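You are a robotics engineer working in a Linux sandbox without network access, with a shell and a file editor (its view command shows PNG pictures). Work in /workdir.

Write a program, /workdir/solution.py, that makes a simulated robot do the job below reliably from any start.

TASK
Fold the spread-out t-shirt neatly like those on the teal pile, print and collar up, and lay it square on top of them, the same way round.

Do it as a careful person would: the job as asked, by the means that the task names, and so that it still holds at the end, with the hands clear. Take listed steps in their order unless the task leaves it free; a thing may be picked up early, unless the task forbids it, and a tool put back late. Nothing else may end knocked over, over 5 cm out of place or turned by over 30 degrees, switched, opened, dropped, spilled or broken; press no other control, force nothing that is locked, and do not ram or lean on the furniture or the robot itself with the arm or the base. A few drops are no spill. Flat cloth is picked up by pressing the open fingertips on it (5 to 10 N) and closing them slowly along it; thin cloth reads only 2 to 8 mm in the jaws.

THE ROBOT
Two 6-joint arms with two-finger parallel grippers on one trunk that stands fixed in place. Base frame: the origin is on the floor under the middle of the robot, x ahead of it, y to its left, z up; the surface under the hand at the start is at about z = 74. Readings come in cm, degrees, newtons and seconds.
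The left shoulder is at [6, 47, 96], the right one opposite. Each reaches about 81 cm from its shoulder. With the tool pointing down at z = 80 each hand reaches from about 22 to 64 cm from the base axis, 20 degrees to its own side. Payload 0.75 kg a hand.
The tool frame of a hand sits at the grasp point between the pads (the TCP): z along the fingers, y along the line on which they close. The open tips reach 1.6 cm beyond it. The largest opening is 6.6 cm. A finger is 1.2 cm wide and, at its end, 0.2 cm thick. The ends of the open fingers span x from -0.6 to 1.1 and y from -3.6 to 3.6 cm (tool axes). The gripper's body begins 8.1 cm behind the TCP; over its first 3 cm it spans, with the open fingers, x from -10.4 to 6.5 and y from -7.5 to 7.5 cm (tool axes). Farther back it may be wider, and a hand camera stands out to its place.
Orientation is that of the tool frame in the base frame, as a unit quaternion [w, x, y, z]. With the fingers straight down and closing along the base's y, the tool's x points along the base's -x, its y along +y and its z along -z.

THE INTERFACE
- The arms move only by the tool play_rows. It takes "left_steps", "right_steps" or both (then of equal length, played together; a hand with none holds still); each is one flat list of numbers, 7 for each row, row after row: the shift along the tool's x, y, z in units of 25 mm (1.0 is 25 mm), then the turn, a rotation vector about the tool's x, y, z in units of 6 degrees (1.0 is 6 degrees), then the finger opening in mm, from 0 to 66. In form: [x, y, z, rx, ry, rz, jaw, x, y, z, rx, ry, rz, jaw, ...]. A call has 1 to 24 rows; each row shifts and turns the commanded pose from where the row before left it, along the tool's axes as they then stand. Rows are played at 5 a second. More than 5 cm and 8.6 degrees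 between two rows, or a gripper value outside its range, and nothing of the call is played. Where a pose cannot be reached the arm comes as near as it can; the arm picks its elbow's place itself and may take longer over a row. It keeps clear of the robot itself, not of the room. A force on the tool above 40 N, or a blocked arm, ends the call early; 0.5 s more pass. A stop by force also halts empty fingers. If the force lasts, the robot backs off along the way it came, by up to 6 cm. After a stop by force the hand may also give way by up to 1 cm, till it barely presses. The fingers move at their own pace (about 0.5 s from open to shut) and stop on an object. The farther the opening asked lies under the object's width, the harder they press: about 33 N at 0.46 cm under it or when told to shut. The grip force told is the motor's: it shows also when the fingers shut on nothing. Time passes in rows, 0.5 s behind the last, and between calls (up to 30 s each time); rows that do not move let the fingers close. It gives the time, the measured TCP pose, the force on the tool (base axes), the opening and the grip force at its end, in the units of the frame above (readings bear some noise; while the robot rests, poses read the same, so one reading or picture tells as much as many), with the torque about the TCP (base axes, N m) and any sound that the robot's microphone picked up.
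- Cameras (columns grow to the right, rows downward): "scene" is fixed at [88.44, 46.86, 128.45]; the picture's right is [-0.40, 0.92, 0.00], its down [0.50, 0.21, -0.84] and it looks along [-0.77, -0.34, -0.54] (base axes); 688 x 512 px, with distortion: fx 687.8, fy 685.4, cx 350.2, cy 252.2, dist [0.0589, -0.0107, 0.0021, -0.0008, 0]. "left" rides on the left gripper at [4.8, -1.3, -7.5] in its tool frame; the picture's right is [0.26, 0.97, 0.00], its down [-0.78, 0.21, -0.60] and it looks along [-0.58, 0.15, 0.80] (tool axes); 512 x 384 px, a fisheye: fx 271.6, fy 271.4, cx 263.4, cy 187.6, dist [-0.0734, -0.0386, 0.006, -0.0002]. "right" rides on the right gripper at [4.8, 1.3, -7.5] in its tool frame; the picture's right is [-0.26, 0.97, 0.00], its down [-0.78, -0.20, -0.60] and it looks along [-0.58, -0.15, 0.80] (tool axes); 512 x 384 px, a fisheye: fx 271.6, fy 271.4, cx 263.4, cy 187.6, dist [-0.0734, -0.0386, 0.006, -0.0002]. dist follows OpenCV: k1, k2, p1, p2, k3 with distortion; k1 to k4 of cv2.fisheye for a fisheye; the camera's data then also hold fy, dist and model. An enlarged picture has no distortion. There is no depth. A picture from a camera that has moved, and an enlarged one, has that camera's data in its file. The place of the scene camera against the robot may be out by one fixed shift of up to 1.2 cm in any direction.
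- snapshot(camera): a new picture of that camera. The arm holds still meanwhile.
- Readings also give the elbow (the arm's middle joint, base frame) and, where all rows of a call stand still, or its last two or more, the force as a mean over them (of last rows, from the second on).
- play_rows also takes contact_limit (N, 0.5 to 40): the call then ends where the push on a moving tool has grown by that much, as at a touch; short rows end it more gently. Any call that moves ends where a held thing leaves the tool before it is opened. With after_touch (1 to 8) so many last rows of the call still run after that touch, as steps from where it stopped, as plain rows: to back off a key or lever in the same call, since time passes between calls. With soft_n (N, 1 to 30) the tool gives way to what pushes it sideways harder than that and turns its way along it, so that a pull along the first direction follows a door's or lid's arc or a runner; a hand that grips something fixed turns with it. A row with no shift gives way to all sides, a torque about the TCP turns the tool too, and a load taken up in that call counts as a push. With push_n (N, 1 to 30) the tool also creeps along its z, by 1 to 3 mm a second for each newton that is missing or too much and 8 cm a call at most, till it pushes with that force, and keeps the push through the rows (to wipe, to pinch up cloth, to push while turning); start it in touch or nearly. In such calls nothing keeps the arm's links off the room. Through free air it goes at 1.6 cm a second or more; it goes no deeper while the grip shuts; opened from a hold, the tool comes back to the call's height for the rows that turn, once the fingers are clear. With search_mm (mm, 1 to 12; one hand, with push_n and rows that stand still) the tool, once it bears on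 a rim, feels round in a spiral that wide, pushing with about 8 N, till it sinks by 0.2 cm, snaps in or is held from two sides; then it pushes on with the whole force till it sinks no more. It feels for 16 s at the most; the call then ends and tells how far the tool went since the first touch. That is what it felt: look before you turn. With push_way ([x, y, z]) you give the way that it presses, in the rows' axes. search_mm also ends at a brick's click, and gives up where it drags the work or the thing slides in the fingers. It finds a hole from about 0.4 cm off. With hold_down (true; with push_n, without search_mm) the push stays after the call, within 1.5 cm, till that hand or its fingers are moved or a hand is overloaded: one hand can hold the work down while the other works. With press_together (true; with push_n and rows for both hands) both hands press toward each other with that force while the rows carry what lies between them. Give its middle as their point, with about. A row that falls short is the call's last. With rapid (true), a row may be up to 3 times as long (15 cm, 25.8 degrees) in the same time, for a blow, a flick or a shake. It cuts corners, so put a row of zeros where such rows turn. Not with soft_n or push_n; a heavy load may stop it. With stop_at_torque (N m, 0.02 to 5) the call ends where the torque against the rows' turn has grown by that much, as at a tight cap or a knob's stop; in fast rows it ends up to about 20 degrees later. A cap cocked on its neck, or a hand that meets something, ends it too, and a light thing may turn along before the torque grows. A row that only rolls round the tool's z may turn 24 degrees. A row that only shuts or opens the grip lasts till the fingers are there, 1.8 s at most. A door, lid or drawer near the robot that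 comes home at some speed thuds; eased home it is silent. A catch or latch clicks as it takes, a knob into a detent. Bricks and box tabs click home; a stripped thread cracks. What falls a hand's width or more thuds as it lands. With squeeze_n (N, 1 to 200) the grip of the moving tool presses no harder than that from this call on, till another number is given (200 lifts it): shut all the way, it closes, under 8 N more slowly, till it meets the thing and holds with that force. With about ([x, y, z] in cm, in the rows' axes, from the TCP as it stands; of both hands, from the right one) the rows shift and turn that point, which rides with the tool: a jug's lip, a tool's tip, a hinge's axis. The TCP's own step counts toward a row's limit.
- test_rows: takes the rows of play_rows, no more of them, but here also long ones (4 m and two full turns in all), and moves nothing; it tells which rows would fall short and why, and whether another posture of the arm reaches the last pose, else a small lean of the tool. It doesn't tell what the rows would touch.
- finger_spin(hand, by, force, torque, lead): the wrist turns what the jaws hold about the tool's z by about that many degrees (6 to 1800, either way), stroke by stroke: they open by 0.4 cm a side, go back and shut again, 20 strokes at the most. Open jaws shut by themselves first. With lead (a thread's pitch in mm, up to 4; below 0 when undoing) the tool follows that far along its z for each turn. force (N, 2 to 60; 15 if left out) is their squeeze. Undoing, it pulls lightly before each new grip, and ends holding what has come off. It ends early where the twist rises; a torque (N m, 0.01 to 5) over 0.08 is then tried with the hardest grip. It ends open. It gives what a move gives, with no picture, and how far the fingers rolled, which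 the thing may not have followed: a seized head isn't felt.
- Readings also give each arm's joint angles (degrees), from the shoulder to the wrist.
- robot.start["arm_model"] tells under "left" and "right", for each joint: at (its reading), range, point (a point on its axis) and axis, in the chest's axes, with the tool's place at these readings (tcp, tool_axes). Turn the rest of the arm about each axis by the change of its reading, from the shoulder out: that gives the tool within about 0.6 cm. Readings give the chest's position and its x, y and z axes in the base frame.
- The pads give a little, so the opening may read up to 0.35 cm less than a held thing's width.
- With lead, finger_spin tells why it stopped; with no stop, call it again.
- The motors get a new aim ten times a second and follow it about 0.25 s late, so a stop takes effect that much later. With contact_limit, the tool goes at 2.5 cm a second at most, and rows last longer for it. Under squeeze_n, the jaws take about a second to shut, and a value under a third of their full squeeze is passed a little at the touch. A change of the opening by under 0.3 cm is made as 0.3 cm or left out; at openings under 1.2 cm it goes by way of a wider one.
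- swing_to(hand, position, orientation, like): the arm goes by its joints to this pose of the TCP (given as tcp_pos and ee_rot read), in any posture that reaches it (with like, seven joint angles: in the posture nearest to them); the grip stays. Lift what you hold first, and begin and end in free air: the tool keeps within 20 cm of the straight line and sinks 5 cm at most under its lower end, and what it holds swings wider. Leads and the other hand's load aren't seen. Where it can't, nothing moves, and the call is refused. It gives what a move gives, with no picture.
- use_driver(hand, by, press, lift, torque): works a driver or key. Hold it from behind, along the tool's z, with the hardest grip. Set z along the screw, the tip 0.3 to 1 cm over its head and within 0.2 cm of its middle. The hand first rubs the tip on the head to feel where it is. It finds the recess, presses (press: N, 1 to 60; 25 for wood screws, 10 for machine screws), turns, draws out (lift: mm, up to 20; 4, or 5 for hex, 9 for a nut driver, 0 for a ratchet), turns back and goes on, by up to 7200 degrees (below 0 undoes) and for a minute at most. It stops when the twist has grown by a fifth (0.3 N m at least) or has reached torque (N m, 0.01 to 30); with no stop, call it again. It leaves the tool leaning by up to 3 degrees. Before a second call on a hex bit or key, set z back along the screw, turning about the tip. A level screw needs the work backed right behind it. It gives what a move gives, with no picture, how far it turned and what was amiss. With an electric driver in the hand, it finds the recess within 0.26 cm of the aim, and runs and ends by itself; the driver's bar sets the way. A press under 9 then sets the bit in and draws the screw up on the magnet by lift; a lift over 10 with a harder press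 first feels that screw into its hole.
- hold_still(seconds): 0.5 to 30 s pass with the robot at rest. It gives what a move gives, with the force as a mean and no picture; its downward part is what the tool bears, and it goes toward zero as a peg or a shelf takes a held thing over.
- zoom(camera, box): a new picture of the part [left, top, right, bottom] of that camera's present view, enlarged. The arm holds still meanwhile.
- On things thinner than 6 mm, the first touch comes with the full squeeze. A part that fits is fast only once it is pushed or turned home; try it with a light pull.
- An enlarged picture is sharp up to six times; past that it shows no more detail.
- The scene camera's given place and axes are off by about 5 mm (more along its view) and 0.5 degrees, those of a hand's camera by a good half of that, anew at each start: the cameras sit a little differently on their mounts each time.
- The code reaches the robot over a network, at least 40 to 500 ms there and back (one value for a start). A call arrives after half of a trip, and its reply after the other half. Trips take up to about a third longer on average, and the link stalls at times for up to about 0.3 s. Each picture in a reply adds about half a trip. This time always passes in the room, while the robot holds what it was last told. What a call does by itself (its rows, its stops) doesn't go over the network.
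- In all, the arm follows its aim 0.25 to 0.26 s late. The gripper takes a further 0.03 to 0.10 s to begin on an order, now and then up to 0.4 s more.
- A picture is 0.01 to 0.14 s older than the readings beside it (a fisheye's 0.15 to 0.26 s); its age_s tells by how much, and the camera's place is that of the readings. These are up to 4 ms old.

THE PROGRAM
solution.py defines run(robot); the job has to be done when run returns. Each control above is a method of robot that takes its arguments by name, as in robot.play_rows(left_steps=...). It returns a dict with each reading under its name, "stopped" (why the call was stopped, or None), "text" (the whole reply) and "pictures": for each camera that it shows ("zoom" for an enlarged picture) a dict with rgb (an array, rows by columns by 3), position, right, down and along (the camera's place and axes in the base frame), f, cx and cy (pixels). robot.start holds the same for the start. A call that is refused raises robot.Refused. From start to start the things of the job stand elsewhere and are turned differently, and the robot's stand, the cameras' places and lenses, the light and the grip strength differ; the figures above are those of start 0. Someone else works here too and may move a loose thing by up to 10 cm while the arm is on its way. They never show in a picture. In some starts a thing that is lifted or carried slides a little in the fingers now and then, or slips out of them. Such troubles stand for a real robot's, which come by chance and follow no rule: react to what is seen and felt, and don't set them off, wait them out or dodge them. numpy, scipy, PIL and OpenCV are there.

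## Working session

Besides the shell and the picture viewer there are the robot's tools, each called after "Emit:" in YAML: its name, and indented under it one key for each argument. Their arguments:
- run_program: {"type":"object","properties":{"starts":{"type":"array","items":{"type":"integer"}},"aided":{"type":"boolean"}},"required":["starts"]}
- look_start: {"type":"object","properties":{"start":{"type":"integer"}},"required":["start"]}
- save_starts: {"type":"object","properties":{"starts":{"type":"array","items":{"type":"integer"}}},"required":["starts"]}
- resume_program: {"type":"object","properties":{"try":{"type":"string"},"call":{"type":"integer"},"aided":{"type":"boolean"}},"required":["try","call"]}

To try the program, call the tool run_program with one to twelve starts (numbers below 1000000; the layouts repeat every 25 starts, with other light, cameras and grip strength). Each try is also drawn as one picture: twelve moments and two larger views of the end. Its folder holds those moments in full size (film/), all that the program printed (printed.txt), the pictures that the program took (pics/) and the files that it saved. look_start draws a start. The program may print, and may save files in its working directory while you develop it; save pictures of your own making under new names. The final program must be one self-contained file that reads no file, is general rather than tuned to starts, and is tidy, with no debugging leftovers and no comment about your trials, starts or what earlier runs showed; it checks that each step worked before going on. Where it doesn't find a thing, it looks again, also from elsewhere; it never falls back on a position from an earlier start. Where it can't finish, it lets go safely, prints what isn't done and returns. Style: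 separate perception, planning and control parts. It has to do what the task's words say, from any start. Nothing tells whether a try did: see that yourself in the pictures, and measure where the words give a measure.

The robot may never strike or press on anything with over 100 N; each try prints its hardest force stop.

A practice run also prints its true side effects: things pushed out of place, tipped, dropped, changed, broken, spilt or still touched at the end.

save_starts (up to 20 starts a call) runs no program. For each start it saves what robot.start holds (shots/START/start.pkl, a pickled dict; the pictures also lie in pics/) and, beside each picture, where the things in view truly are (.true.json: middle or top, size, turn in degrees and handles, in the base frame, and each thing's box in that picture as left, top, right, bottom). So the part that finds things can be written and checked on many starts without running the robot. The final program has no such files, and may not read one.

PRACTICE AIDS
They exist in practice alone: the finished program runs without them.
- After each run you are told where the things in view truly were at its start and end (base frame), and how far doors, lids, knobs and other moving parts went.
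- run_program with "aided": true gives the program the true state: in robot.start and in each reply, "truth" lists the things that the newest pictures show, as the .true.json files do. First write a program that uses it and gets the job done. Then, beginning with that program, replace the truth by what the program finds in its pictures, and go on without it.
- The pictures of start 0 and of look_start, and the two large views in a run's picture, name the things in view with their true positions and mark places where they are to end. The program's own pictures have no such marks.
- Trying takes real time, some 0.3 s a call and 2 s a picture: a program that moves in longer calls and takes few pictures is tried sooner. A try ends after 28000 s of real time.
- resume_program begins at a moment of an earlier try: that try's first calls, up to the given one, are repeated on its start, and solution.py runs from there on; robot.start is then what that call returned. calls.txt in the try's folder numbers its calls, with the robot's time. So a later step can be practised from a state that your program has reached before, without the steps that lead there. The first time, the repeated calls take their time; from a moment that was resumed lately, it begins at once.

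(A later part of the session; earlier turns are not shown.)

```bash
cd /workdir; cat mk.sh; wc -l src/*; cat src/a_head.py
```

```text
#!/bin/sh
# mk.sh [final | extra-file]
cd /workdir
cat src/a_head.py src/b_perception.py src/c_planning.py src/d_control.py src/e_job.py > main.py
if [ "$1" = final ]; then cp main.py solution.py; else cat main.py src/z_debug.py $1 > solution.py; fi
python3 -m pyflakes main.py 2>/dev/null; python3 -m py_compile solution.py; awk 'length>120{print FILENAME": "FNR": long"}' main.py
  151 src/a_head.py
  371 src/b_perception.py
  261 src/c_planning.py
  156 src/d_control.py
  151 src/e_job.py
   88 src/z_debug.py
 1178 total
"""Fold a spread-out t-shirt like those on the pile and lay it square on top of them.

Lengths are in cm, angles in degrees and jaw openings in mm. A hand's pose is that of its fingertips.
"""
import copy
import re
from collections import namedtuple

import cv2
import numpy as np
from scipy.ndimage import map_coordinates
from scipy.spatial.transform import Rotation

HANDS = ("left", "right")
TABLE = 74.0
UP = np.array([0.0, 0.0, 1.0])
LEFT, RIGHT = 1, -1
OPEN = 66

Pose = namedtuple("Pose", "tip rot jaw")


class Unfinished(Exception):
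    """The job cannot be taken further."""


# ---------------------------------------------------------------- geometry

def unit(vector):
    return np.asarray(vector, float) / max(np.linalg.norm(vector), 1e-9)


def heading(yaw):
    return np.array([np.cos(np.radians(yaw)), np.sin(np.radians(yaw)), 0.0])


def yaw_of(vector):
    return np.degrees(np.arctan2(vector[1], vector[0]))


def wrap(angle, period=360):
    return (angle + period / 2) % period - period / 2


def turn(degrees):
    """Rotation matrix of a rotation vector."""
    return Rotation.from_rotvec(np.radians(degrees)).as_matrix()


def turn_between(first, second):
    """Rotation vector, in the first one's axes, that leads to the second."""
    return np.degrees(Rotation.from_matrix(first.T @ second).as_rotvec())


def tool(yaw):
    """Fingers straight down, closing across the given heading."""
    return turn(UP * yaw) @ np.diag([-1.0, 1.0, -1.0])


def at_height(point, z):
    return np.array([point[0], point[1], z], float)


class Frame:
    """Axes on the table: u runs from hem to collar and v to the left of it."""

    def __init__(self, origin, yaw):
        self.origin, self.yaw = at_height(origin, 0), yaw
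        self.u, self.v = heading(yaw), heading(yaw + 90)

    def __call__(self, u, v, z=TABLE):
        return self.origin + u * self.u + v * self.v + z * UP

    def local(self, points):
        offset = np.asarray(points)[..., :2] - self.origin[:2]
        return np.stack([offset @ self.u[:2], offset @ self.v[:2]], -1)

    def toward(self, other, share, pivot=0):
        """The frame part of the way to another, turning about its point (pivot, 0)."""
        yaw = self.yaw + share * wrap(other.yaw - self.yaw)
        return Frame((1 - share) * self(pivot, 0) + share * other(pivot, 0) - pivot * heading(yaw), yaw)


# ---------------------------------------------------------------- arm model

SHOULDER = {"left": np.array([6.0, 47.0, 96.0]), "right": np.array([6.0, -47.0, 96.0])}
UPPER_ARM, FOREARM, WRIST_TO_TIP, TCP_TO_TIP = 30.6, 30.0, 21.6, 1.6


def bearing(hand, point):
    return yaw_of(point - SHOULDER[hand])


def elbow_and_wrist(hand, tip, rot):
    wrist = tip - WRIST_TO_TIP * rot[:, 2]
    span = wrist - SHOULDER[hand]
    length = np.linalg.norm(span)
    cosine = (UPPER_ARM ** 2 + length ** 2 - FOREARM ** 2) / (2 * UPPER_ARM * length)
    slope = np.arccos(span[2] / length) - np.arccos(min(cosine, 1))
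    return SHOULDER[hand] + UPPER_ARM * (heading(yaw_of(span)) * np.sin(slope) + UP * np.cos(slope)), wrist


def reachable(hand, tip, rot):
    """Whether shoulder and elbow stay short of their stops."""
    elbow, wrist = elbow_and_wrist(hand, tip, rot)
    return np.linalg.norm(wrist - SHOULDER[hand]) < 59.6 and elbow[2] - SHOULDER[hand][2] > 6.6


def lean(hand, tip, rot, axis=None, depth=0.0):
    """Lean the tool outward about a level axis as little as it takes to reach the tip and `depth` below it."""
    tangent = heading(bearing(hand, tip) - 90)
    axis = tangent if axis is None else axis * np.sign(axis @ tangent)
    for angle in range(60):
        leaning = turn(axis * angle) @ rot
        if reachable(hand, tip, leaning) and reachable(hand, tip - depth * UP, leaning):
            break
    return leaning


def tilt(rot):
    return np.degrees(np.arccos(np.clip(-rot[2, 2], -1, 1)))


def error_basis(hand, tip, rot, point):
    """Turn and shift of a point on the hand per degree of each joint's offset and per cm of the shoulder's."""
    shoulder = SHOULDER[hand]
    elbow, wrist = elbow_and_wrist(hand, tip, rot)
    forward = heading(bearing(hand, wrist))
    across, forearm = np.cross(UP, forward), unit(wrist - elbow)
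    joints = [(UP, shoulder), (across, shoulder), (forward, shoulder), (across, elbow),
              (forearm, wrist), (unit(np.cross(forearm, rot[:, 2])), wrist), (rot[:, 2], wrist)]
    columns = [np.r_[axis, np.radians(1) * np.cross(axis, point - centre)] for axis, centre in joints]
    return np.c_[np.array(columns).T, np.eye(6)[:, 3:]]


class Calibration:
    """How far the arms and the cameras truly lie from where they are read."""

    ARM = np.array([1, 1, .3, 1, 2, 2, 3, .3, .3, .3])
    MOUNT = np.array([.3, .3, .3, .25, .25, .25])
    SPREAD = {"left": np.r_[ARM, MOUNT], "right": np.r_[ARM, MOUNT], "scene": np.array([.5, .5, .5, 1, 1, 1])}

    def __init__(self):
        self.values = {camera: np.zeros(len(spread)) for camera, spread in self.SPREAD.items()}

    def shifted(self, hand, tip, rot, sign):
        """The true pose of a read one (sign 1), or the reading of a true one (sign -1)."""
        error = sign * error_basis(hand, tip, rot, tip) @ self.values[hand][:len(self.ARM)]
        return tip + error[3:], turn(error[:3]) @ rot
```

```bash
cd /workdir; cat src/b_perception.py
```

```text
# ---------------------------------------------------------------- perception

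class View:
    """One picture: where it shows cloth or bare table, and the rays along the border between them."""

    TEAL, BRIGHT = 0.14, 70

    def __init__(self, camera, picture, hand_pose=None):
        self.camera = camera
        self.position = np.array(picture["position"], float)
        left, _, right = np.linalg.svd(np.array([picture["right"], picture["down"], picture["along"]], float).T)
        self.axes = left @ right
        self.lens = np.array([[picture["f"], 0, picture["cx"]],
                              [0, picture.get("fy", picture["f"]), picture["cy"]], [0, 0, 1.0]])
        self.distortion = np.array(picture.get("dist", [0] * 5), float)
        self.fisheye = picture.get("model") == "fisheye"
        self.basis = np.eye(6)
        if hand_pose:
            self.basis = np.c_[error_basis(camera, *hand_pose, self.position), np.kron(np.eye(2), hand_pose[1])]

        red, green, blue = cv2.GaussianBlur(picture["rgb"].astype(np.float32), (0, 0), 0.8).transpose(2, 0, 1)
        teal = np.minimum(green - red, 1.5 * (blue - red)) / (green + red + 20)
        cloth = cv2.morphologyEx((teal > self.TEAL).astype(np.uint8), cv2.MORPH_OPEN, np.ones((3, 3), np.uint8))
        contours = [c for c in cv2.findContours(cloth, cv2.RETR_EXTERNAL, cv2.CHAIN_APPROX_NONE)[0] if len(c) > 30]
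        filled = cv2.drawContours(np.zeros_like(cloth), contours, -1, 1, cv2.FILLED) > 0
        self.labels = np.where(filled, 1.0, -1.0 * (green > self.BRIGHT)).astype(np.float32)
        self.printed = (filled & (cloth == 0) & (green > self.BRIGHT)).astype(np.float32)
        self.border = self._rays(self._border_pixels(contours, filled, teal, green))

    def _border_pixels(self, contours, filled, teal, green):
        """Sub-pixel points of the cloth's outline, except where the dark robot or the picture's rim makes it."""
        def sample(image, pixels):
            return map_coordinates(image, pixels.T[::-1], order=1, mode="nearest")

        pixels = np.concatenate([c[::2, 0] for c in contours] + [np.zeros((0, 2))])
        slope_y, slope_x = np.gradient(cv2.GaussianBlur(filled.astype(np.float32), (0, 0), 2))
        out = -np.c_[sample(slope_x, pixels), sample(slope_y, pixels)]
        out /= np.linalg.norm(out, axis=1)[:, None] + 1e-9
        beyond = sample(green, pixels + 3.5 * out)
        good = (beyond > np.maximum(sample(green, pixels - 3 * out), self.BRIGHT))
        good &= sample(teal, pixels + 4 * out) < self.TEAL / 2
        good &= (pixels > 4).all(1) & (pixels < np.array(filled.shape[::-1]) - 5).all(1)
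        if self.fisheye:
            good &= np.linalg.norm(pixels - self.lens[:2, 2], axis=1) < 0.9 * self.lens[0, 0]
        inner, outer = sample(teal, pixels), sample(teal, pixels + 1.5 * out)
        step = np.clip(1.5 * (inner - self.TEAL) / np.maximum(inner - outer, 1e-3), -1, 2)
        return (pixels + out * step[:, None])[good]

    def _rays(self, pixels):
        if not len(pixels):
            return np.zeros((0, 3))
        undistort = cv2.fisheye.undistortPoints if self.fisheye else cv2.undistortPoints
        flat = undistort(pixels.reshape(-1, 1, 2), self.lens, self.distortion).reshape(-1, 2)
        rays = np.c_[flat, np.ones(len(flat))] @ self.axes.T
        rays /= np.linalg.norm(rays, axis=1)[:, None]
        return rays[rays[:, 2] < -0.3]

    def correction(self, calibration):
        """The camera's true place and the turn that puts its rays right."""
        error = self.basis @ calibration.values[self.camera]
        return self.position + error[3:], turn(error[:3])

    def sample(self, image, points, calibration):
        """Values of an image at points of the room; 0 where they are out of view."""
        position, twist = self.correction(calibration)
        local = (points - position) @ twist @ self.axes
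        in_view = local[:, 2] > np.linalg.norm(local, axis=1) * (0.55 if self.fisheye else 0.75)
        local[~in_view] = UP
        project = cv2.fisheye.projectPoints if self.fisheye else cv2.projectPoints
        pixels = project(local.reshape(-1, 1, 3), np.zeros(3), np.zeros(3), self.lens, self.distortion)[0]
        return in_view * map_coordinates(image, pixels.reshape(-1, 2).T[::-1], order=1)


def polygon_distance(points, polygon):
    """Distance from a polygon's outline, negative inside."""
    edges = np.roll(polygon, -1, 0) - polygon
    dx, dy = points[:, :1] - polygon[:, 0], points[:, 1:] - polygon[:, 1]
    along = np.clip((dx * edges[:, 0] + dy * edges[:, 1]) / (edges ** 2).sum(1), 0, 1)
    distance = np.sqrt(((dx - along * edges[:, 0]) ** 2 + (dy - along * edges[:, 1]) ** 2).min(1))
    crossings = ((dy < 0) != (dy < edges[:, 1])) & ((dx * edges[:, 1] < dy * edges[:, 0]) == (edges[:, 1] > 0))
    return np.where(crossings.sum(1) % 2, -distance, distance)


class Garment:
    """A t-shirt's outline on the table, cut off along the folds that it has."""

    HALF = np.array([(0, 16.65), (26.5, 16.65), (24.6, 20.6), (34, 26),
                     (41.1, 13.8), (44.2, 6.6), (45.1, 5.4), (43.9, 3)])
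    PATTERN = np.vstack([HALF, [(43.5, 0)], HALF[::-1] * [1, -1]])
    HEM_CORNER, SLEEVE_CORNER, LENGTH = HALF[0], HALF[3], HALF[:, 0].max()
    X, Y, YAW, SIZE, HEIGHT = range(5)
    SIDE, END = {LEFT: [5, 6], RIGHT: [7, 8]}, [9, 10]
    THIN, NO_FOLD = 0.3, 99

    def __init__(self):
        self.values = np.array([0, 0, 0, 1, self.THIN] + [self.NO_FOLD] * 4 + [-self.NO_FOLD] * 2, float)
        self.prior = self.values.copy()
        self.spread = np.array([20, 20, 30, 0.03] + [0] * 7, float)

    def expect(self, index, value, spread):
        """Set values, and how far a fit may take them from there."""
        self.values[index] = self.prior[index] = value
        self.spread[index] = spread
        return self

    def place(self, frame):
        return self.expect([self.X, self.Y, self.YAW], [*frame.origin[:2], frame.yaw], [20, 20, 30])

    def keep_shape(self, slack):
        """Take the measured shape as known, but for this much slack in the folds."""
        folds = [index for index in self.SIDE[LEFT] + self.SIDE[RIGHT] + self.END if self.spread[index]]
        self.expect(folds, self.values[folds], slack)
        return self.expect([self.SIZE, self.HEIGHT], self.values[[self.SIZE, self.HEIGHT]], 0)

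    def copy(self):
        return copy.deepcopy(self)

    @property
    def frame(self):
        return Frame(self.values[:2], self.values[self.YAW])

    @property
    def size(self):
        return self.values[self.SIZE]

    @property
    def length(self):
        return self.LENGTH * self.size

    @property
    def top(self):
        return TABLE + self.values[self.HEIGHT]

    @property
    def start(self):
        """Where the outline begins along u: at the hem, or at the fold across."""
        return max(self.values[self.END].mean(), 0)

    @property
    def middle(self):
        return self.frame((self.start + self.length) / 2, 0)

    def is_folded(self, side):
        return self.values[self.SIDE[side]].max() < self.NO_FOLD / 2

    def fold_line(self, side, u):
        """Distance from the centre line to the fold on one side."""
        first, last = self.values[self.SIDE[side]]
        return first + (last - first) * (u - self.start) / (self.length - self.start)

    def box(self):
        """With both sides folded: a frame in the middle of the end opposite the collar, the length and the width."""
        ends = [self.frame(u, (self.fold_line(LEFT, u) - self.fold_line(RIGHT, u)) / 2)
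                for u in (self.start, self.length)]
        width = self.values[self.SIDE[LEFT] + self.SIDE[RIGHT]].sum() / 2
        return Frame(ends[0], yaw_of(ends[1] - ends[0])), self.length - self.start, width

    def distance(self, points):
        """Distance from the outline, negative inside."""
        local = self.frame.local(points)
        u, v = local.T
        left, right = self.values[self.END]
        return np.max([polygon_distance(local, self.PATTERN * self.size), v - self.fold_line(LEFT, u),
                       -v - self.fold_line(RIGHT, u), (left + right) / 2 + (left - right) * v / 20 - u], 0)

    def miss(self, origins, rays):
        """How far rays pass outside the garment, given its thickness."""
        left, right = (self.values[self.HEIGHT] if self.is_folded(side) else self.THIN for side in (LEFT, RIGHT))
        height = np.where(self.frame.local(strike(origins, rays, TABLE))[:, 1] > 0, left, right)
        return np.min([self.distance(strike(origins, rays, TABLE + share * height)) for share in (0.2, 0.85)], 0)

    def outline(self, step=1.0):
        """Evenly spaced points of the outline."""
        corners = np.vstack([self.PATTERN, self.PATTERN[:1]]) * self.size
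        run = np.r_[0, np.cumsum(np.linalg.norm(np.diff(corners, axis=0), axis=1))]
        u, v = (np.interp(np.arange(0, run[-1], step), run, axis) for axis in corners.T)
        u = np.maximum(u, self.start)
        v = np.clip(v, -self.fold_line(RIGHT, u), self.fold_line(LEFT, u))
        cells = np.unique(np.round(np.c_[u, v] / step), axis=0, return_index=True)[1]
        return np.array([self.frame(u[i], v[i]) for i in cells])


def strike(origins, rays, z):
    """Where rays meet a level."""
    return origins + rays * ((z - origins[:, 2]) / rays[:, 2])[:, None]


class Sight:
    """Pictures of one state of the table, taken together."""

    XS, YS = np.arange(5.0, 100), np.arange(-65.0, 75)
    GRID = np.stack(np.meshgrid(XS, YS, [TABLE], indexing="ij"), -1).reshape(-1, 3)

    def __init__(self, views, calibration):
        self.views, self.calibration = views, calibration

    def around(self, point, radius):
        """The same pictures, with only the border that lies near a point."""
        views = [copy.copy(view) for view in self.views]
        for view in views:
            origins, rays = Sight([view], self.calibration).rays()
            view.border = view.border[np.linalg.norm(strike(origins, rays, TABLE) - point, axis=1) < radius]
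        return Sight(views, self.calibration)

    def rays(self):
        origins, rays = [], []
        for view in self.views:
            position, twist = view.correction(self.calibration)
            origins.append(np.tile(position, (len(view.border), 1)))
            rays.append(view.border @ twist.T)
        return np.concatenate(origins), np.concatenate(rays)

    def cloth_at(self, points):
        """1 where the pictures show cloth, -1 where they show none, 0 where they don't tell."""
        votes = np.array([view.sample(view.labels, points, self.calibration) for view in self.views])
        return votes.sum(0) / np.maximum(np.abs(votes).sum(0), 1)

    def print_on(self, garment):
        """Area and middle of the print that shows on top of a garment, from the picture with the best view of it."""
        cells = self.GRID[garment.distance(self.GRID) < -1.5] + UP * (garment.top - TABLE)

        def quality(view):
            seen = np.abs(view.sample(view.labels, cells, self.calibration)).mean()
            return seen ** 4 * unit(view.position - cells.mean(0))[2]

        view = max(self.views, key=quality)
        printed = view.sample(view.printed, cells, self.calibration)
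        return printed.sum(), printed @ cells / max(printed.sum(), 1e-9)

    def search(self, garment, turns, radius=np.inf, others=()):
        """Move a garment to where it covers most cloth and least table, within a radius of where it was."""
        cloth = self.cloth_at(self.GRID)
        for other in others:
            cloth[other.distance(self.GRID) < 1] = -1
        cloth = cloth.reshape(len(self.XS), -1)
        allowed = np.linalg.norm(self.GRID - garment.middle, axis=1) < radius
        span = np.arange(-36.0, 37)
        patch = np.stack(np.meshgrid(span, span, indexing="ij"), -1).reshape(-1, 2)
        pivot, trial, found = (garment.start + garment.length) / 2, garment.copy(), []
        for yaw in garment.frame.yaw + np.asarray(turns):
            inside = trial.place(Frame(-pivot * heading(yaw), yaw)).distance(patch) < 0
            score = cv2.filter2D(cloth, -1, inside.reshape(len(span), -1) * 1.0, borderType=cv2.BORDER_CONSTANT)
            score = np.where(allowed, score.ravel(), -np.inf)
            found.append((score.max(), yaw, score.argmax()))
        _, yaw, cell = max(found)
        garment.place(Frame(self.GRID[cell] - pivot * heading(yaw), yaw))

    def fit(self, garments, calibrate=False, scales=(3, 2, 2, 1.3, 1.3, .8, .8, .5, .5, .4, .4)):
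        """Fit outlines, and the calibration if asked, to the border rays. Returns how many rays agree."""
        cameras = list(self.calibration.values) if calibrate else []
        for scale in scales:
            origins, rays = self.rays()
            misses = np.array([garment.miss(origins, rays) for garment in garments])
            owner, miss = misses.argmin(0), misses.min(0)
            reach = (TABLE - origins[:, 2]) / rays[:, 2]
            slopes, pulls, spreads, normal = [], [], [], np.zeros((len(miss), 2))
            for number, garment in enumerate(garments):
                mine = (owner == number) & (miss < 12)
                slope = np.zeros((len(miss), len(garment.values)))
                for index in np.flatnonzero(garment.spread):
                    trial = garment.copy()
                    trial.values[index] += 1e-4
                    slope[mine, index] = (trial.miss(origins[mine], rays[mine]) - miss[mine]) / 1e-4
                normal -= slope[:, :2]
                slopes.append(slope)
                pulls.append(garment.prior - garment.values)
                spreads.append(garment.spread)
            shift = np.c_[normal, -(normal * rays[:, :2]).sum(1) / rays[:, 2]]
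            by_pose = np.c_[np.radians(1) * reach[:, None] * np.cross(rays, shift), shift]
            parts = np.split(by_pose, np.cumsum([len(view.border) for view in self.views])[:-1])
            for camera in cameras:
                values = self.calibration.values[camera]
                slopes.append(np.vstack([part @ view.basis if view.camera == camera
                                         else np.zeros((len(part), len(values)))
                                         for part, view in zip(parts, self.views)]))
                pulls.append(-values)
                spreads.append(Calibration.SPREAD[camera])
            slope, pull, spread = np.hstack(slopes), np.concatenate(pulls), np.concatenate(spreads)
            stiffness = 1 / np.maximum(spread, 1e-6) ** 2
            weight = 0.3 * (45 / np.maximum(reach, 35)) ** 2 / (scale ** 2 + miss ** 2) / (1 + (miss / scale / 3) ** 2)
            step = np.linalg.solve(slope.T @ (slope * weight[:, None]) + np.diag(stiffness),
                                   stiffness * pull - slope.T @ (weight * miss))
            for values in [g.values for g in garments] + [self.calibration.values[c] for c in cameras]:
                values += step[:len(values)]
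                step = step[len(values):]
        return np.exp(-(miss / 0.4) ** 2).sum()

    def border_of(self, garment, others=()):
        """Border points that belong to a garment, and how far outside its outline each lies."""
        origins, rays = self.rays()
        miss = garment.miss(origins, rays)
        mine = miss < np.min([np.full(len(miss), 12.0)] + [other.miss(origins, rays) for other in others], 0)
        return strike(origins, rays, (TABLE + garment.top) / 2)[mine], miss[mine]

    def edge(self, frame, u, side, expected):
        """How far to one side the cloth reaches at a place along a frame."""
        vs = np.arange(4, expected + 2, 0.1)
        cloth = self.cloth_at(np.array([frame(u, side * v, TABLE + Garment.THIN) for v in vs]))
        bare = np.flatnonzero(cloth < 0)
        return vs[bare[0]] if len(bare) else expected

    def agreement(self, garments):
        """Share of the border near the garments that runs along their outlines; a print's border doesn't count."""
        origins, rays = self.rays()
        misses = np.array([garment.miss(origins, rays) for garment in garments])
        miss = misses.min(0)
        in_print = np.array([garment.start > 0 for garment in garments])[misses.argmin(0)] & (miss < -1.5)
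        return (np.sum(np.abs(miss) < 1.5) + 10) / (np.sum((miss < 12) & ~in_print) + 10)

    def protrusion(self, garment, others=()):
        """How far cloth sticks out of a garment's outline."""
        miss = np.sort(self.border_of(garment, others)[1])
        return miss[-8] if len(miss) > 8 else np.inf

    def support(self, garment, others=()):
        """Share of a garment's outline that the pictures bear out."""
        points, miss = self.border_of(garment, others)
        points = points[np.abs(miss) < 1, :2]
        if not len(points):
            return 0.0
        gaps = np.linalg.norm(garment.outline()[:, None, :2] - points, axis=2).min(1)
        return np.mean(gaps < 1.5 + garment.values[Garment.HEIGHT] / 4)


def folded(size, width, length, height):
    """Outline of a fully folded shirt of about these measures."""
    garment = Garment().expect(Garment.SIZE, size, 0).expect(Garment.HEIGHT, height, 0.4 * height)
    garment.expect(Garment.SIDE[LEFT] + Garment.SIDE[RIGHT], width / 2, 1.5)
    return garment.expect(Garment.END, garment.length - length, 2)


def find_spread_shirt(sight):
    """Find the spread shirt and calibrate the arms and cameras on its outline."""
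    shirt = Garment()
    sight.search(shirt, range(-180, 180, 5))
    sight.fit([shirt], calibrate=True, scales=(6, 6, 4, 4, 3, 3, 2, 2, 1.3, 1.3, .8, .8, .5, .5))
    return shirt


def find_pile(sight, shirt):
    """Find the pile, and which way round it lies: the collar takes up one end, so the print lies nearer the other."""
    pile = folded(shirt.size, 0.42 * shirt.length, 0.5 * shirt.length, 4)
    sight.search(pile, range(-90, 90, 6), others=[shirt])
    pivot = (pile.start + pile.length) / 2
    trials = [pile.copy().place(Frame(pile.middle - pivot * heading(yaw), yaw))
              for yaw in wrap(pile.frame.yaw + np.arange(0, 360, 90))]

    def merit(trial):
        agreeing = sight.fit([shirt.copy(), trial])
        _, length, width = trial.box()
        area, middle = sight.print_on(trial)
        return length > width, area > 10 and (trial.middle - middle) @ trial.frame.u > 0.5, agreeing

    return max(trials, key=merit)


def find_again(sight, shirt, pile):
    """Find shirt and pile near where they should be. Returns how well the pictures agree, and both."""
    shirt, pile = shirt.copy(), pile.copy()
    sight.search(shirt, range(-24, 25, 4), 15, others=[pile])
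    sight.search(pile, range(-18, 19, 6), 12, others=[shirt])
    return sight.fit([shirt, pile]), shirt, pile


def find_hem(sight, strip):
    """Put a strip's outline on its hem end, which alone lies on the table; unchanged if that isn't seen."""
    seen = strip.copy().keep_shape(0.7)
    agreeing = sight.around(strip.frame(0, 0), 14).fit([seen])
    return seen if agreeing > 30 and np.linalg.norm(seen.frame(0, 0) - strip.frame(0, 0)) < 6 else strip
```

```bash
cd /workdir; cat src/c_planning.py src/d_control.py
```

```text
# ---------------------------------------------------------------- planning

VIEWPOINTS = [{"left": ((42, 30, 98), 50), "right": ((40, -4, 98), -50)},
              {"left": ((45, 33, 106), -80), "right": ((40, -22, 106), 80)},
              {"left": ((28, 22, 110), 0), "right": ((30, -14, 110), 20)}]
NEAREST_X = 25.0  # nearer than this, a hand at the table meets the robot's own frame

# A station is a place for the shirt where both hands reach all that a fold needs. The shirt is slid there by
# two fingertips (holds, in its own axes), on a way that bulges round the pile.
Station = namedtuple("Station", "frame holds bulge")
SIDE_STATIONS = {LEFT: Station(Frame((39.5, -4), 62), {"left": (38, 12), "right": (7, -14)}, (0, 0)),
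                 RIGHT: Station(Frame((30.5, -5.5), 84), {"left": (35, 5), "right": (3, 4)}, (0, 0))}
ACROSS_STATION = Station(Frame((69.5, 0), 180), {"left": (40.5, 0), "right": (12, 0.5)}, (5, 6))

# A grip is the pose in which open fingers press on the cloth, and the hand's shift while they close.
Grip = namedtuple("Grip", "pose shift")


def reaching(hand, tip, yaw, jaw, depth=1.0):
    """Pose at a tip, with the fingers as nearly straight down as the reach allows."""
    return Pose(tip, lean(hand, tip, tool(yaw), depth=depth), jaw)


def view_poses(viewpoint):
    return {hand: reaching(hand, np.array(tip, float), yaw, OPEN) for hand, (tip, yaw) in viewpoint.items()}


def viewpoints_over(pile):
    """The right hand's camera above each long side of the pile in turn."""
    return [{"left": VIEWPOINTS[2]["left"], "right": (pile.middle + (0, -7 * side, 32), 80 * side)}
            for side in (LEFT, RIGHT)]


def raised(pose, height):
    return pose._replace(tip=pose.tip + height * UP)


def clear_of_pile(station, shirt, pile):
    """The station, moved to the left as far as it takes for the shirt to lie clear of the pile."""
    frame = station.frame
    while pile.distance(shirt.copy().place(frame).outline()).min() < 2.5:
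        frame = Frame(frame.origin + (0, 0.5, 0), frame.yaw)
    return station._replace(frame=frame)


def fold_line(shirt, side, width):
    """Where to fold a side, by u. The second side makes up for some of what the first is off."""
    def line(u):
        off = width / 2 - shirt.fold_line(-side, u) if shirt.is_folded(-side) else 0
        return width / 2 + np.clip(0.6 * off, -1, 1)
    return line


def plan_slide(shirt, station):
    """Fingertip paths that slide the shirt to a station and keep it taut between the hands."""
    start, goal = shirt.frame, station.frame
    bulge = at_height(station.bulge, 0) * min(abs(wrap(goal.yaw - start.yaw)) / 90, 1)

    def frame_at(share):
        frame = start.toward(goal, share, shirt.length / 2)
        return Frame(frame.origin + bulge * np.sin(np.pi * share), frame.yaw)

    def usable(hand, hold):
        tips = [frame_at(share)(*hold) for share in (0, 0.5, 1)]
        return all(tip[0] > NEAREST_X + 1.5 and tilt(reaching(hand, tip, 0, 0).rot) < 30 for tip in tips)

    inside = start.local(Sight.GRID[shirt.distance(Sight.GRID) < -2.2])
    holds = {}
    for hand, wanted in station.holds.items():
        nearest = inside[np.argsort(np.linalg.norm(inside - np.multiply(wanted, shirt.size), axis=1))]
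        holds[hand] = next((hold for hold in nearest if usable(hand, hold)), None)
    if any(hold is None for hold in holds.values()) or np.linalg.norm(holds["left"] - holds["right"]) < 20:
        raise Unfinished("the shirt lies where the hands cannot slide it")

    way = max(np.linalg.norm(goal(*hold) - start(*hold)) for hold in holds.values())
    frames = [frame_at(share) for share in np.linspace(0, 1, int(way / 1.6) + 3)]
    halfway, paths = frame_at(0.5), {}
    for hand, hold in holds.items():
        stretch = 0.5 * unit(hold - np.mean(list(holds.values()), 0))
        yaw = bearing(hand, halfway(*hold)) - halfway.yaw
        paths[hand] = [reaching(hand, frame(*(hold + stretch * min(i / 3, 1)), shirt.top), frame.yaw + yaw, 0, depth=3)
                       for i, frame in enumerate(frames)]
    return paths


class SideFold:
    """One side is taken at hem and sleeve, carried over in an arc and stroked flat."""

    JAW, STROKE_JAW = 40, 25
    EDGE = {"left": (32.3, 25.0), "right": (2.2, 16.65)}
    # Cloth in the fingers and in the bend of the fold, and the way that the body is drawn along.
    TAKE_UP = {LEFT: {"left": 8.8, "right": 6.8}, RIGHT: {"left": 9.8, "right": 5.4}}
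    STROKE = {"left": 6.0, "right": 3.8}

    def __init__(self, shirt, side, line, edges):
        frame, self.inward = shirt.frame, -side * shirt.frame.v
        self.yaw, self.grips, self.ends = frame.yaw, {}, {}
        self.height = (shirt.top if shirt.is_folded(-side) else TABLE + 0.6) + 1.7
        for hand, (u, v) in edges.items():
            tip, rot = frame(u, side * (v - 1), TABLE + Garment.THIN), tool(frame.yaw)
            pose = Pose(tip, lean(hand, tip, rot, axis=rot[:, 1], depth=2), self.JAW)
            self.grips[hand] = Grip(pose, self.inward * 0.9)
            self.ends[hand] = frame(u, side * min(2 * line(u) - v + self.TAKE_UP[side][hand], v - 2), self.height)

    def within_reach(self):
        grips = [grip.pose for grip in self.grips.values()]
        strokes = [path[-1] for path in self.release().values()]
        return (all(tilt(pose.rot) < 20 for pose in grips) and all(tilt(pose.rot) < 30 for pose in strokes)
                and all(pose.tip[0] > NEAREST_X - 1.5 for pose in grips + strokes))

    def carry(self, tips):
        paths = {}
        for hand, start in tips.items():
            end = self.ends[hand] + 1.3 * UP
            rise = 0.4 * np.linalg.norm(end - start)
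            paths[hand] = [reaching(hand, start + (end - start) * (1 - np.cos(angle)) / 2 + rise * np.sin(angle) * UP,
                                    self.yaw, 0) for angle in np.linspace(0, np.pi, 13)[1:]]
        return paths

    def release(self):
        return {hand: [reaching(hand, end + self.inward * way, self.yaw, jaw)
                       for way, jaw in stroke(self.STROKE[hand], self.STROKE_JAW)]
                for hand, end in self.ends.items()}


def stroke(length, jaw):
    """Way and jaw opening, step by step, of letting go and stroking on."""
    return [(0, 0), (0.25, jaw)] + [(0.25 + length * share, jaw) for share in (0.15, 0.4, 0.7, 1)]


def side_by_side(frame, places, jaws=0, half_span=7.2, splay=70, pitch=0):
    """Paths of both hands, leaning apart, through places (u, z) on the axis of a frame that points ahead."""
    paths = {}
    for hand, side in zip(HANDS, (LEFT, RIGHT)):
        rot = turn(pitch * frame.v - 10 * side * frame.u) @ tool(frame.yaw + side * splay)
        tips = [frame(u, side * half_span, z) for u, z in places]
        paths[hand] = [Pose(tip, lean(hand, tip, rot, depth=1.5), jaw)
                       for tip, jaw in zip(tips, np.broadcast_to(jaws, len(tips)))]
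    return paths


def joined(*parts):
    return {hand: [pose for part in parts for pose in part[hand]] for hand in parts[0]}


class FoldAcross:
    """The strip is lifted by its shoulders, which draws the hem nearer, and the collar is laid over the hem."""

    JAW, SPLAY, LIFT = 40, 50, 22.5
    INSET = 2.4, 0.85  # from the collar's end and from the side
    GATHER = 0.3  # way of each hand toward the middle as it closes
    STROKE = 6.5
    BEND, BEYOND_GRIP = 5.1, 8.0  # cloth in the bend of the fold, and from where the hands let go to the collar's end

    def __init__(self, strip, length):
        box, self.strip_length, _ = strip.box()
        self.frame, self.length = Frame(box(self.strip_length, 0), box.yaw + 180), length
        half_span = np.mean([strip.fold_line(side, strip.length) for side in (LEFT, RIGHT)]) - self.INSET[1]
        poses = side_by_side(self.frame, [(self.INSET[0], TABLE + 0.5)], self.JAW, half_span, self.SPLAY)
        self.grips = {hand: Grip(poses[hand][0], 0.9 * heading(self.frame.yaw + side * (self.SPLAY - 90)))
                      for hand, side in zip(HANDS, (LEFT, RIGHT))}
        self.half_span = half_span - self.GATHER

    def within_reach(self):
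        return all(NEAREST_X + 0.5 < grip.pose.tip[0] < NEAREST_X + 5.5 and abs(grip.pose.tip[1]) < 14
                   for grip in self.grips.values()) and abs(wrap(self.frame.yaw)) < 8

    def paths(self, frame, places, jaws=0):
        return side_by_side(frame, places, jaws, self.half_span, self.SPLAY)

    def lift(self):
        return self.paths(self.frame, [(self.INSET[0] + 0.7 + np.sin(np.pi * share), TABLE + 1 + self.LIFT * share)
                                       for share in np.linspace(0, 1, 8)[1:]])

    def drawn(self, strip):
        """The strip's outline, moved as far as lifting it draws the hem."""
        return strip.copy().place(Frame(strip.frame(0.62 * self.LIFT, 0), strip.frame.yaw))

    def spine(self, drawn):
        """Frame in the middle of the fold that gives the upper half its length, with the hem lying as it does."""
        hem = drawn.box()[0].origin
        yaw = yaw_of(hem - self.frame(self.INSET[0], 0, 0))
        return Frame(hem - (self.strip_length - self.length - self.BEND) * heading(yaw), yaw)

    def carry(self, spine):
        """The lean of the stroke is taken early, so that the arms lag in the same way all along."""
        over, end, top = -2, self.length - self.BEYOND_GRIP, TABLE + self.length - 1.4
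        start = spine.local(self.frame(self.INSET[0] + 0.7, 0))[0]
        arc = [(over + (end - over) * np.sin(angle), TABLE + 4.5 + (top - TABLE - 4.5) * np.cos(angle))
               for angle in np.linspace(0, np.pi / 2, 10)]
        level = self.paths(spine, [((start + over) / 2, (top + TABLE + self.LIFT) / 2)])
        return joined(level, self.steady(self.paths(spine, arc), spine))

    def release(self, spine):
        return self.steady(self.stroke(spine), spine)

    def stroke(self, spine):
        ways, jaws = zip(*stroke(self.STROKE, 25))
        return self.paths(spine, [(self.length - self.BEYOND_GRIP + way, TABLE + 3.5) for way in ways], jaws)

    def steady(self, paths, spine):
        last = self.stroke(spine)
        return {hand: [pose._replace(rot=last[hand][-1].rot) for pose in path] for hand, path in paths.items()}


class Transfer:
    """The folded shirt is taken at the corners of its fold and drawn onto the pile from behind.

    Only the fold is lifted, since the sides would spring open if the shirt hung.
    """

    JAW, INSET, HALF_SPAN = 55, 1.2, 7.2
    OVERHANG = 1.9  # of the fold, behind the fingertips
    HEIGHT = 7.5  # over the pile, at which the fold passes clear of its edge
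    REACH = 74  # of the left hand at that height
    PITCH = 10  # at the end, to keep the fingers off the robot's frame

    def __init__(self, parcel, pile):
        self.frame, self.length, self.width = parcel.box()
        poses = side_by_side(self.frame, [(self.INSET, TABLE + 1.3)], self.JAW, self.HALF_SPAN)
        self.grips = {hand: Grip(path[0], self.frame.u * 0.9) for hand, path in poses.items()}
        box, length, _ = pile.box()
        start = (length - self.length) / 2
        start += max(NEAREST_X - 1.6 - box(start + self.OVERHANG, 0)[0], 0)
        self.target, self.top, self.behind = Frame(box(start, 0), box.yaw), pile.top, length - start + 1.5

    def offset(self, u):
        """How far to the left of its target the fold has to stay for the left hand to reach it."""
        along, across = self.target.local(SHOULDER["left"]) - (u, self.HALF_SPAN)
        return max(across - np.sqrt(max(self.REACH ** 2 - along ** 2, 0)), 0)

    def within_reach(self):
        return abs(wrap(self.target.yaw - self.frame.yaw)) < 45 and self.offset(self.length / 4) == 0

    def at(self, u, v, height, jaw=0):
        pitch = np.interp(u, (self.OVERHANG + 3, self.length / 2), (self.PITCH, 0))
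        return side_by_side(Frame(self.target(0, v), self.target.yaw), [(u, self.top + height)], jaw,
                            self.HALF_SPAN, pitch=pitch)

    def round_the_corner(self):
        start = Frame(self.frame(self.INSET + 0.9, 0), self.frame.yaw)
        beside = min(self.target.local(start.origin)[1], self.width + 2)
        corner = Frame(self.target(self.behind, beside), self.target.yaw)
        rising = [side_by_side(start.toward(corner, share), [(0, self.top + self.HEIGHT * share)], 0, self.HALF_SPAN)
                  for share in (0.4, 1)]
        return joined(*rising, self.at(self.behind, self.offset(self.behind), self.HEIGHT))

    def draw(self):
        """Legs over the pile's far edge to its axis and along that; the last ones are short, to come in square."""
        def place(u):
            height = np.interp(u, (self.OVERHANG + 1, self.length / 2), (3.2, self.HEIGHT))
            return self.at(u, max(self.offset(u), self.offset(self.behind) - 0.55 * (self.behind - u)), height)

        ends = [self.behind, self.length / 2, self.OVERHANG + 4, self.OVERHANG + 1, self.OVERHANG]
        return [joined(*map(place, np.linspace(first, last, int((first - last) / 2.2) + 3)[1:]))
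                for first, last in zip(ends, ends[1:])]

    def release(self):
        return joined(*[self.at(self.OVERHANG, 0, 2.9, jaw) for jaw in (0, 28, 28, 28)])


# ---------------------------------------------------------------- control

class Arms:
    """Moves the hands through true poses, and tells where they are and whether they hold cloth."""

    MAX_SHIFT, MAX_TURN = 4.9, 8.4
    CLOSING = (0, .13, .26, .39, .52, .65, 1, 1, 1)  # a small last step would be left out, and the grip be weak

    def __init__(self, robot, calibration):
        self.robot, self.calibration, self.reading = robot, calibration, robot.start
        self.trail = []
        self.aim = {hand: Pose(*self.read(hand), min(10 * self.reading[f"{hand}_opening"], OPEN)) for hand in HANDS}

    def read(self, hand):
        w, x, y, z = self.reading[f"{hand}_ee_rot"]
        rot = Rotation.from_quat([x, y, z, w]).as_matrix()
        return np.array(self.reading[f"{hand}_tcp_pos"]) + TCP_TO_TIP * rot[:, 2], rot

    def pose(self, hand):
        return Pose(*self.calibration.shifted(hand, *self.read(hand), 1), self.aim[hand].jaw)

    def tips(self):
        return {hand: self.pose(hand).tip for hand in HANDS}

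    def holds(self, hand):
        return (self.aim[hand].jaw == 0 and self.reading[f"{hand}_opening"] > 0.08
                and self.reading[f"{hand}_grasp_force"] > 0.7)

    def follow(self, paths, step=4.4, trim=(0, 0, 0), at_once=24, **options):
        """Go through paths of equal length. `trim` is the share of the present lag to make up for, by axis."""
        poses = {}
        for hand, path in paths.items():
            lag = np.clip(self.aim[hand].tip - self.read(hand)[0], -2.5, 2.5) * trim
            poses[hand] = [self.aim[hand]]
            for pose in path:
                tip, rot = self.calibration.shifted(hand, pose.tip, pose.rot, -1)
                poses[hand].append(Pose(tip + lag, rot, pose.jaw))
        rows = []
        for legs in zip(*[zip(path, path[1:]) for path in poses.values()]):
            count = max(max(np.linalg.norm(b.tip - a.tip) / step, np.linalg.norm(turn_between(a.rot, b.rot)) / 7.5)
                        for a, b in legs)
            for share in np.linspace(0, 1, int(count) + 2)[1:]:
                rows.append({hand: self._between(hand, a, b, share) for hand, (a, b) in zip(poses, legs)})
        return self._play(rows, at_once, options)

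    @staticmethod
    def _between(hand, first, second, share):
        tip = first.tip + share * (second.tip - first.tip)
        rot = first.rot @ turn(share * turn_between(first.rot, second.rot))
        return Pose(tip, lean(hand, tip, rot), first.jaw + share * (second.jaw - first.jaw))

    def _step(self, hand, pose):
        """The seven numbers that take a hand's aim toward a pose."""
        aim = self.aim[hand]
        twist = turn_between(aim.rot, pose.rot)
        twist *= min(1, self.MAX_TURN / max(np.linalg.norm(twist), 1e-9))
        rot = aim.rot @ turn(twist)
        swing = TCP_TO_TIP * (rot[:, 2] - aim.rot[:, 2])
        shift = pose.tip - aim.tip - swing
        shift *= min(1, self.MAX_SHIFT / max(np.linalg.norm(shift), 1e-9))
        self.aim[hand] = Pose(aim.tip + shift + swing, rot, float(np.clip(pose.jaw, 0, OPEN)))
        return [float(value) for value in (*aim.rot.T @ shift / 2.5, *twist / 6, self.aim[hand].jaw)]

    def _call(self, batch, options):
        """Play rows in one call. Returns how many of them were played, and why the call was stopped."""
        steps, aims = {f"{hand}_steps": [] for hand in batch[0]}, [dict(self.aim)]
        for row in batch:
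            for hand, pose in row.items():
                steps[f"{hand}_steps"] += self._step(hand, pose)
            aims.append(dict(self.aim))
        try:
            self.reading = self.robot.play_rows(**steps, **options)
        except self.robot.Refused:
            self.reading = self.robot.hold_still(seconds=0.5)
            gaps = [sum(np.linalg.norm(aim[hand].tip - self.read(hand)[0]) for hand in HANDS) for aim in aims]
            done = len(batch) if gaps[-1] < min(gaps) + 2 else int(np.argmin(gaps))
            self.aim = aims[done]
            return done, ""
        stopped = self.reading["stopped"] or ""
        early = re.search(r"(?:stopped in|the arm can:) row (\d+)", self.reading["text"])
        done = int(np.clip(int(early.group(1)), 1, len(batch))) if early else len(batch)
        if early or stopped or "push_n" in options:
            for hand, pose in batch[done - 1].items():
                self.aim[hand] = Pose(*self.read(hand), pose.jaw)
        return done, stopped

    def _play(self, rows, at_once, options):
        """Play rows, going on past those that fall short. False if a force, a loss or repeated stops ended it."""
        stops, pressing = 0, "push_n" in options
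        while rows:
            done, stopped = self._call(rows[:at_once], options)
            stops += done < len(rows[:at_once])
            if (stopped and not (pressing and "left the tool" in stopped)) or stops > 8:
                return False
            last, rows = rows[max(done - 1, 0)], rows[done:]
            if pressing and rows:
                sunk = {hand: self.aim[hand].tip[2] - pose.tip[2] for hand, pose in last.items()}
                rows = [{hand: raised(pose, sunk[hand]) for hand, pose in row.items()} for row in [last] * 2 + rows]
        return True

    def travel(self, goals):
        """Rise clear of the cloth, then go to poses in free air."""
        paths = {}
        for hand, goal in goals.items():
            here = self.pose(hand)
            clear = raised(here, float(np.clip(TABLE + 15 - here.tip[2], 0, 8)))
            paths[hand] = [clear, goal, goal]
        if not self.follow(paths):
            raise Unfinished("an arm was stopped on its way")

    def hover(self, poses):
        """Come to rest above poses, from the outside so that the hands keep apart while they turn."""
        above = {hand: raised(pose, 7) for hand, pose in poses.items()}
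        outward = 4 * unit(above["left"].tip - above["right"].tip)
        self.travel({hand: pose._replace(tip=pose.tip + side * outward + 4 * UP)
                     for (hand, pose), side in zip(sorted(above.items()), (LEFT, RIGHT))})
        self.follow({hand: [pose, pose] for hand, pose in above.items()})

    def press(self, paths, force, rest):
        """Set the fingertips on the first poses of paths, then go along them while pressing down."""
        self.follow({hand: [raised(path[0], 2), raised(path[0], 0.6)] for hand, path in paths.items()})
        return self.follow({hand: [raised(path[0], 0.2)] * rest + [raised(pose, 0.2) for pose in path[1:]]
                            for hand, path in paths.items()}, trim=(1, 1, 0.7), push_n=force)

    def pinch(self, grips):
        """Press the open fingers on the cloth, close them slowly and lift a little. Returns the hands that got none."""
        self.press({hand: [Pose(pose.tip + shift * share, pose.rot, pose.jaw * (1 - share)) for share in self.CLOSING]
                    for hand, (pose, shift) in grips.items()}, force=6, rest=6)
        self.follow({hand: [Pose(pose.tip + shift + 2 * UP, pose.rot, 0)] for hand, (pose, shift) in grips.items()})
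        self.trail = [{hand: self.pose(hand) for hand in HANDS}]
        return [hand for hand in grips if not self.holds(hand)]

    def carry(self, paths, **pace):
        """Go through paths with the cloth. If a hand loses it, take it back the way it came and let go."""
        arrived = self.follow(paths, **pace)
        ahead = [dict(zip(paths, poses)) for poses in zip(*paths.values())]
        gone = np.argmin([np.linalg.norm(poses["left"].tip - self.pose("left").tip) for poses in ahead])
        self.trail += ahead[:gone + 1]
        if arrived and all(self.holds(hand) for hand in HANDS):
            return True
        self.follow({hand: [poses[hand] for poses in self.trail[::-1]] for hand in HANDS}, **pace)
        self.let_go()
        return False

    def let_go(self, hands=HANDS):
        """Lift the fingertips off, open them and rise."""
        poses = {hand: self.pose(hand) for hand in hands}
        self.follow({hand: [raised(pose, 1.5), raised(pose, 1.8)._replace(jaw=28), raised(pose, 7)._replace(jaw=28)]
                     for hand, pose in poses.items()})

    def views(self, cameras=HANDS + ("scene",), pictures=None):
        """New pictures, or given ones, of the robot as it stands."""
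        return [View(camera, (pictures or self.robot.snapshot(camera=camera)["pictures"])[camera],
                     self.read(camera) if camera in HANDS else None) for camera in cameras]
```

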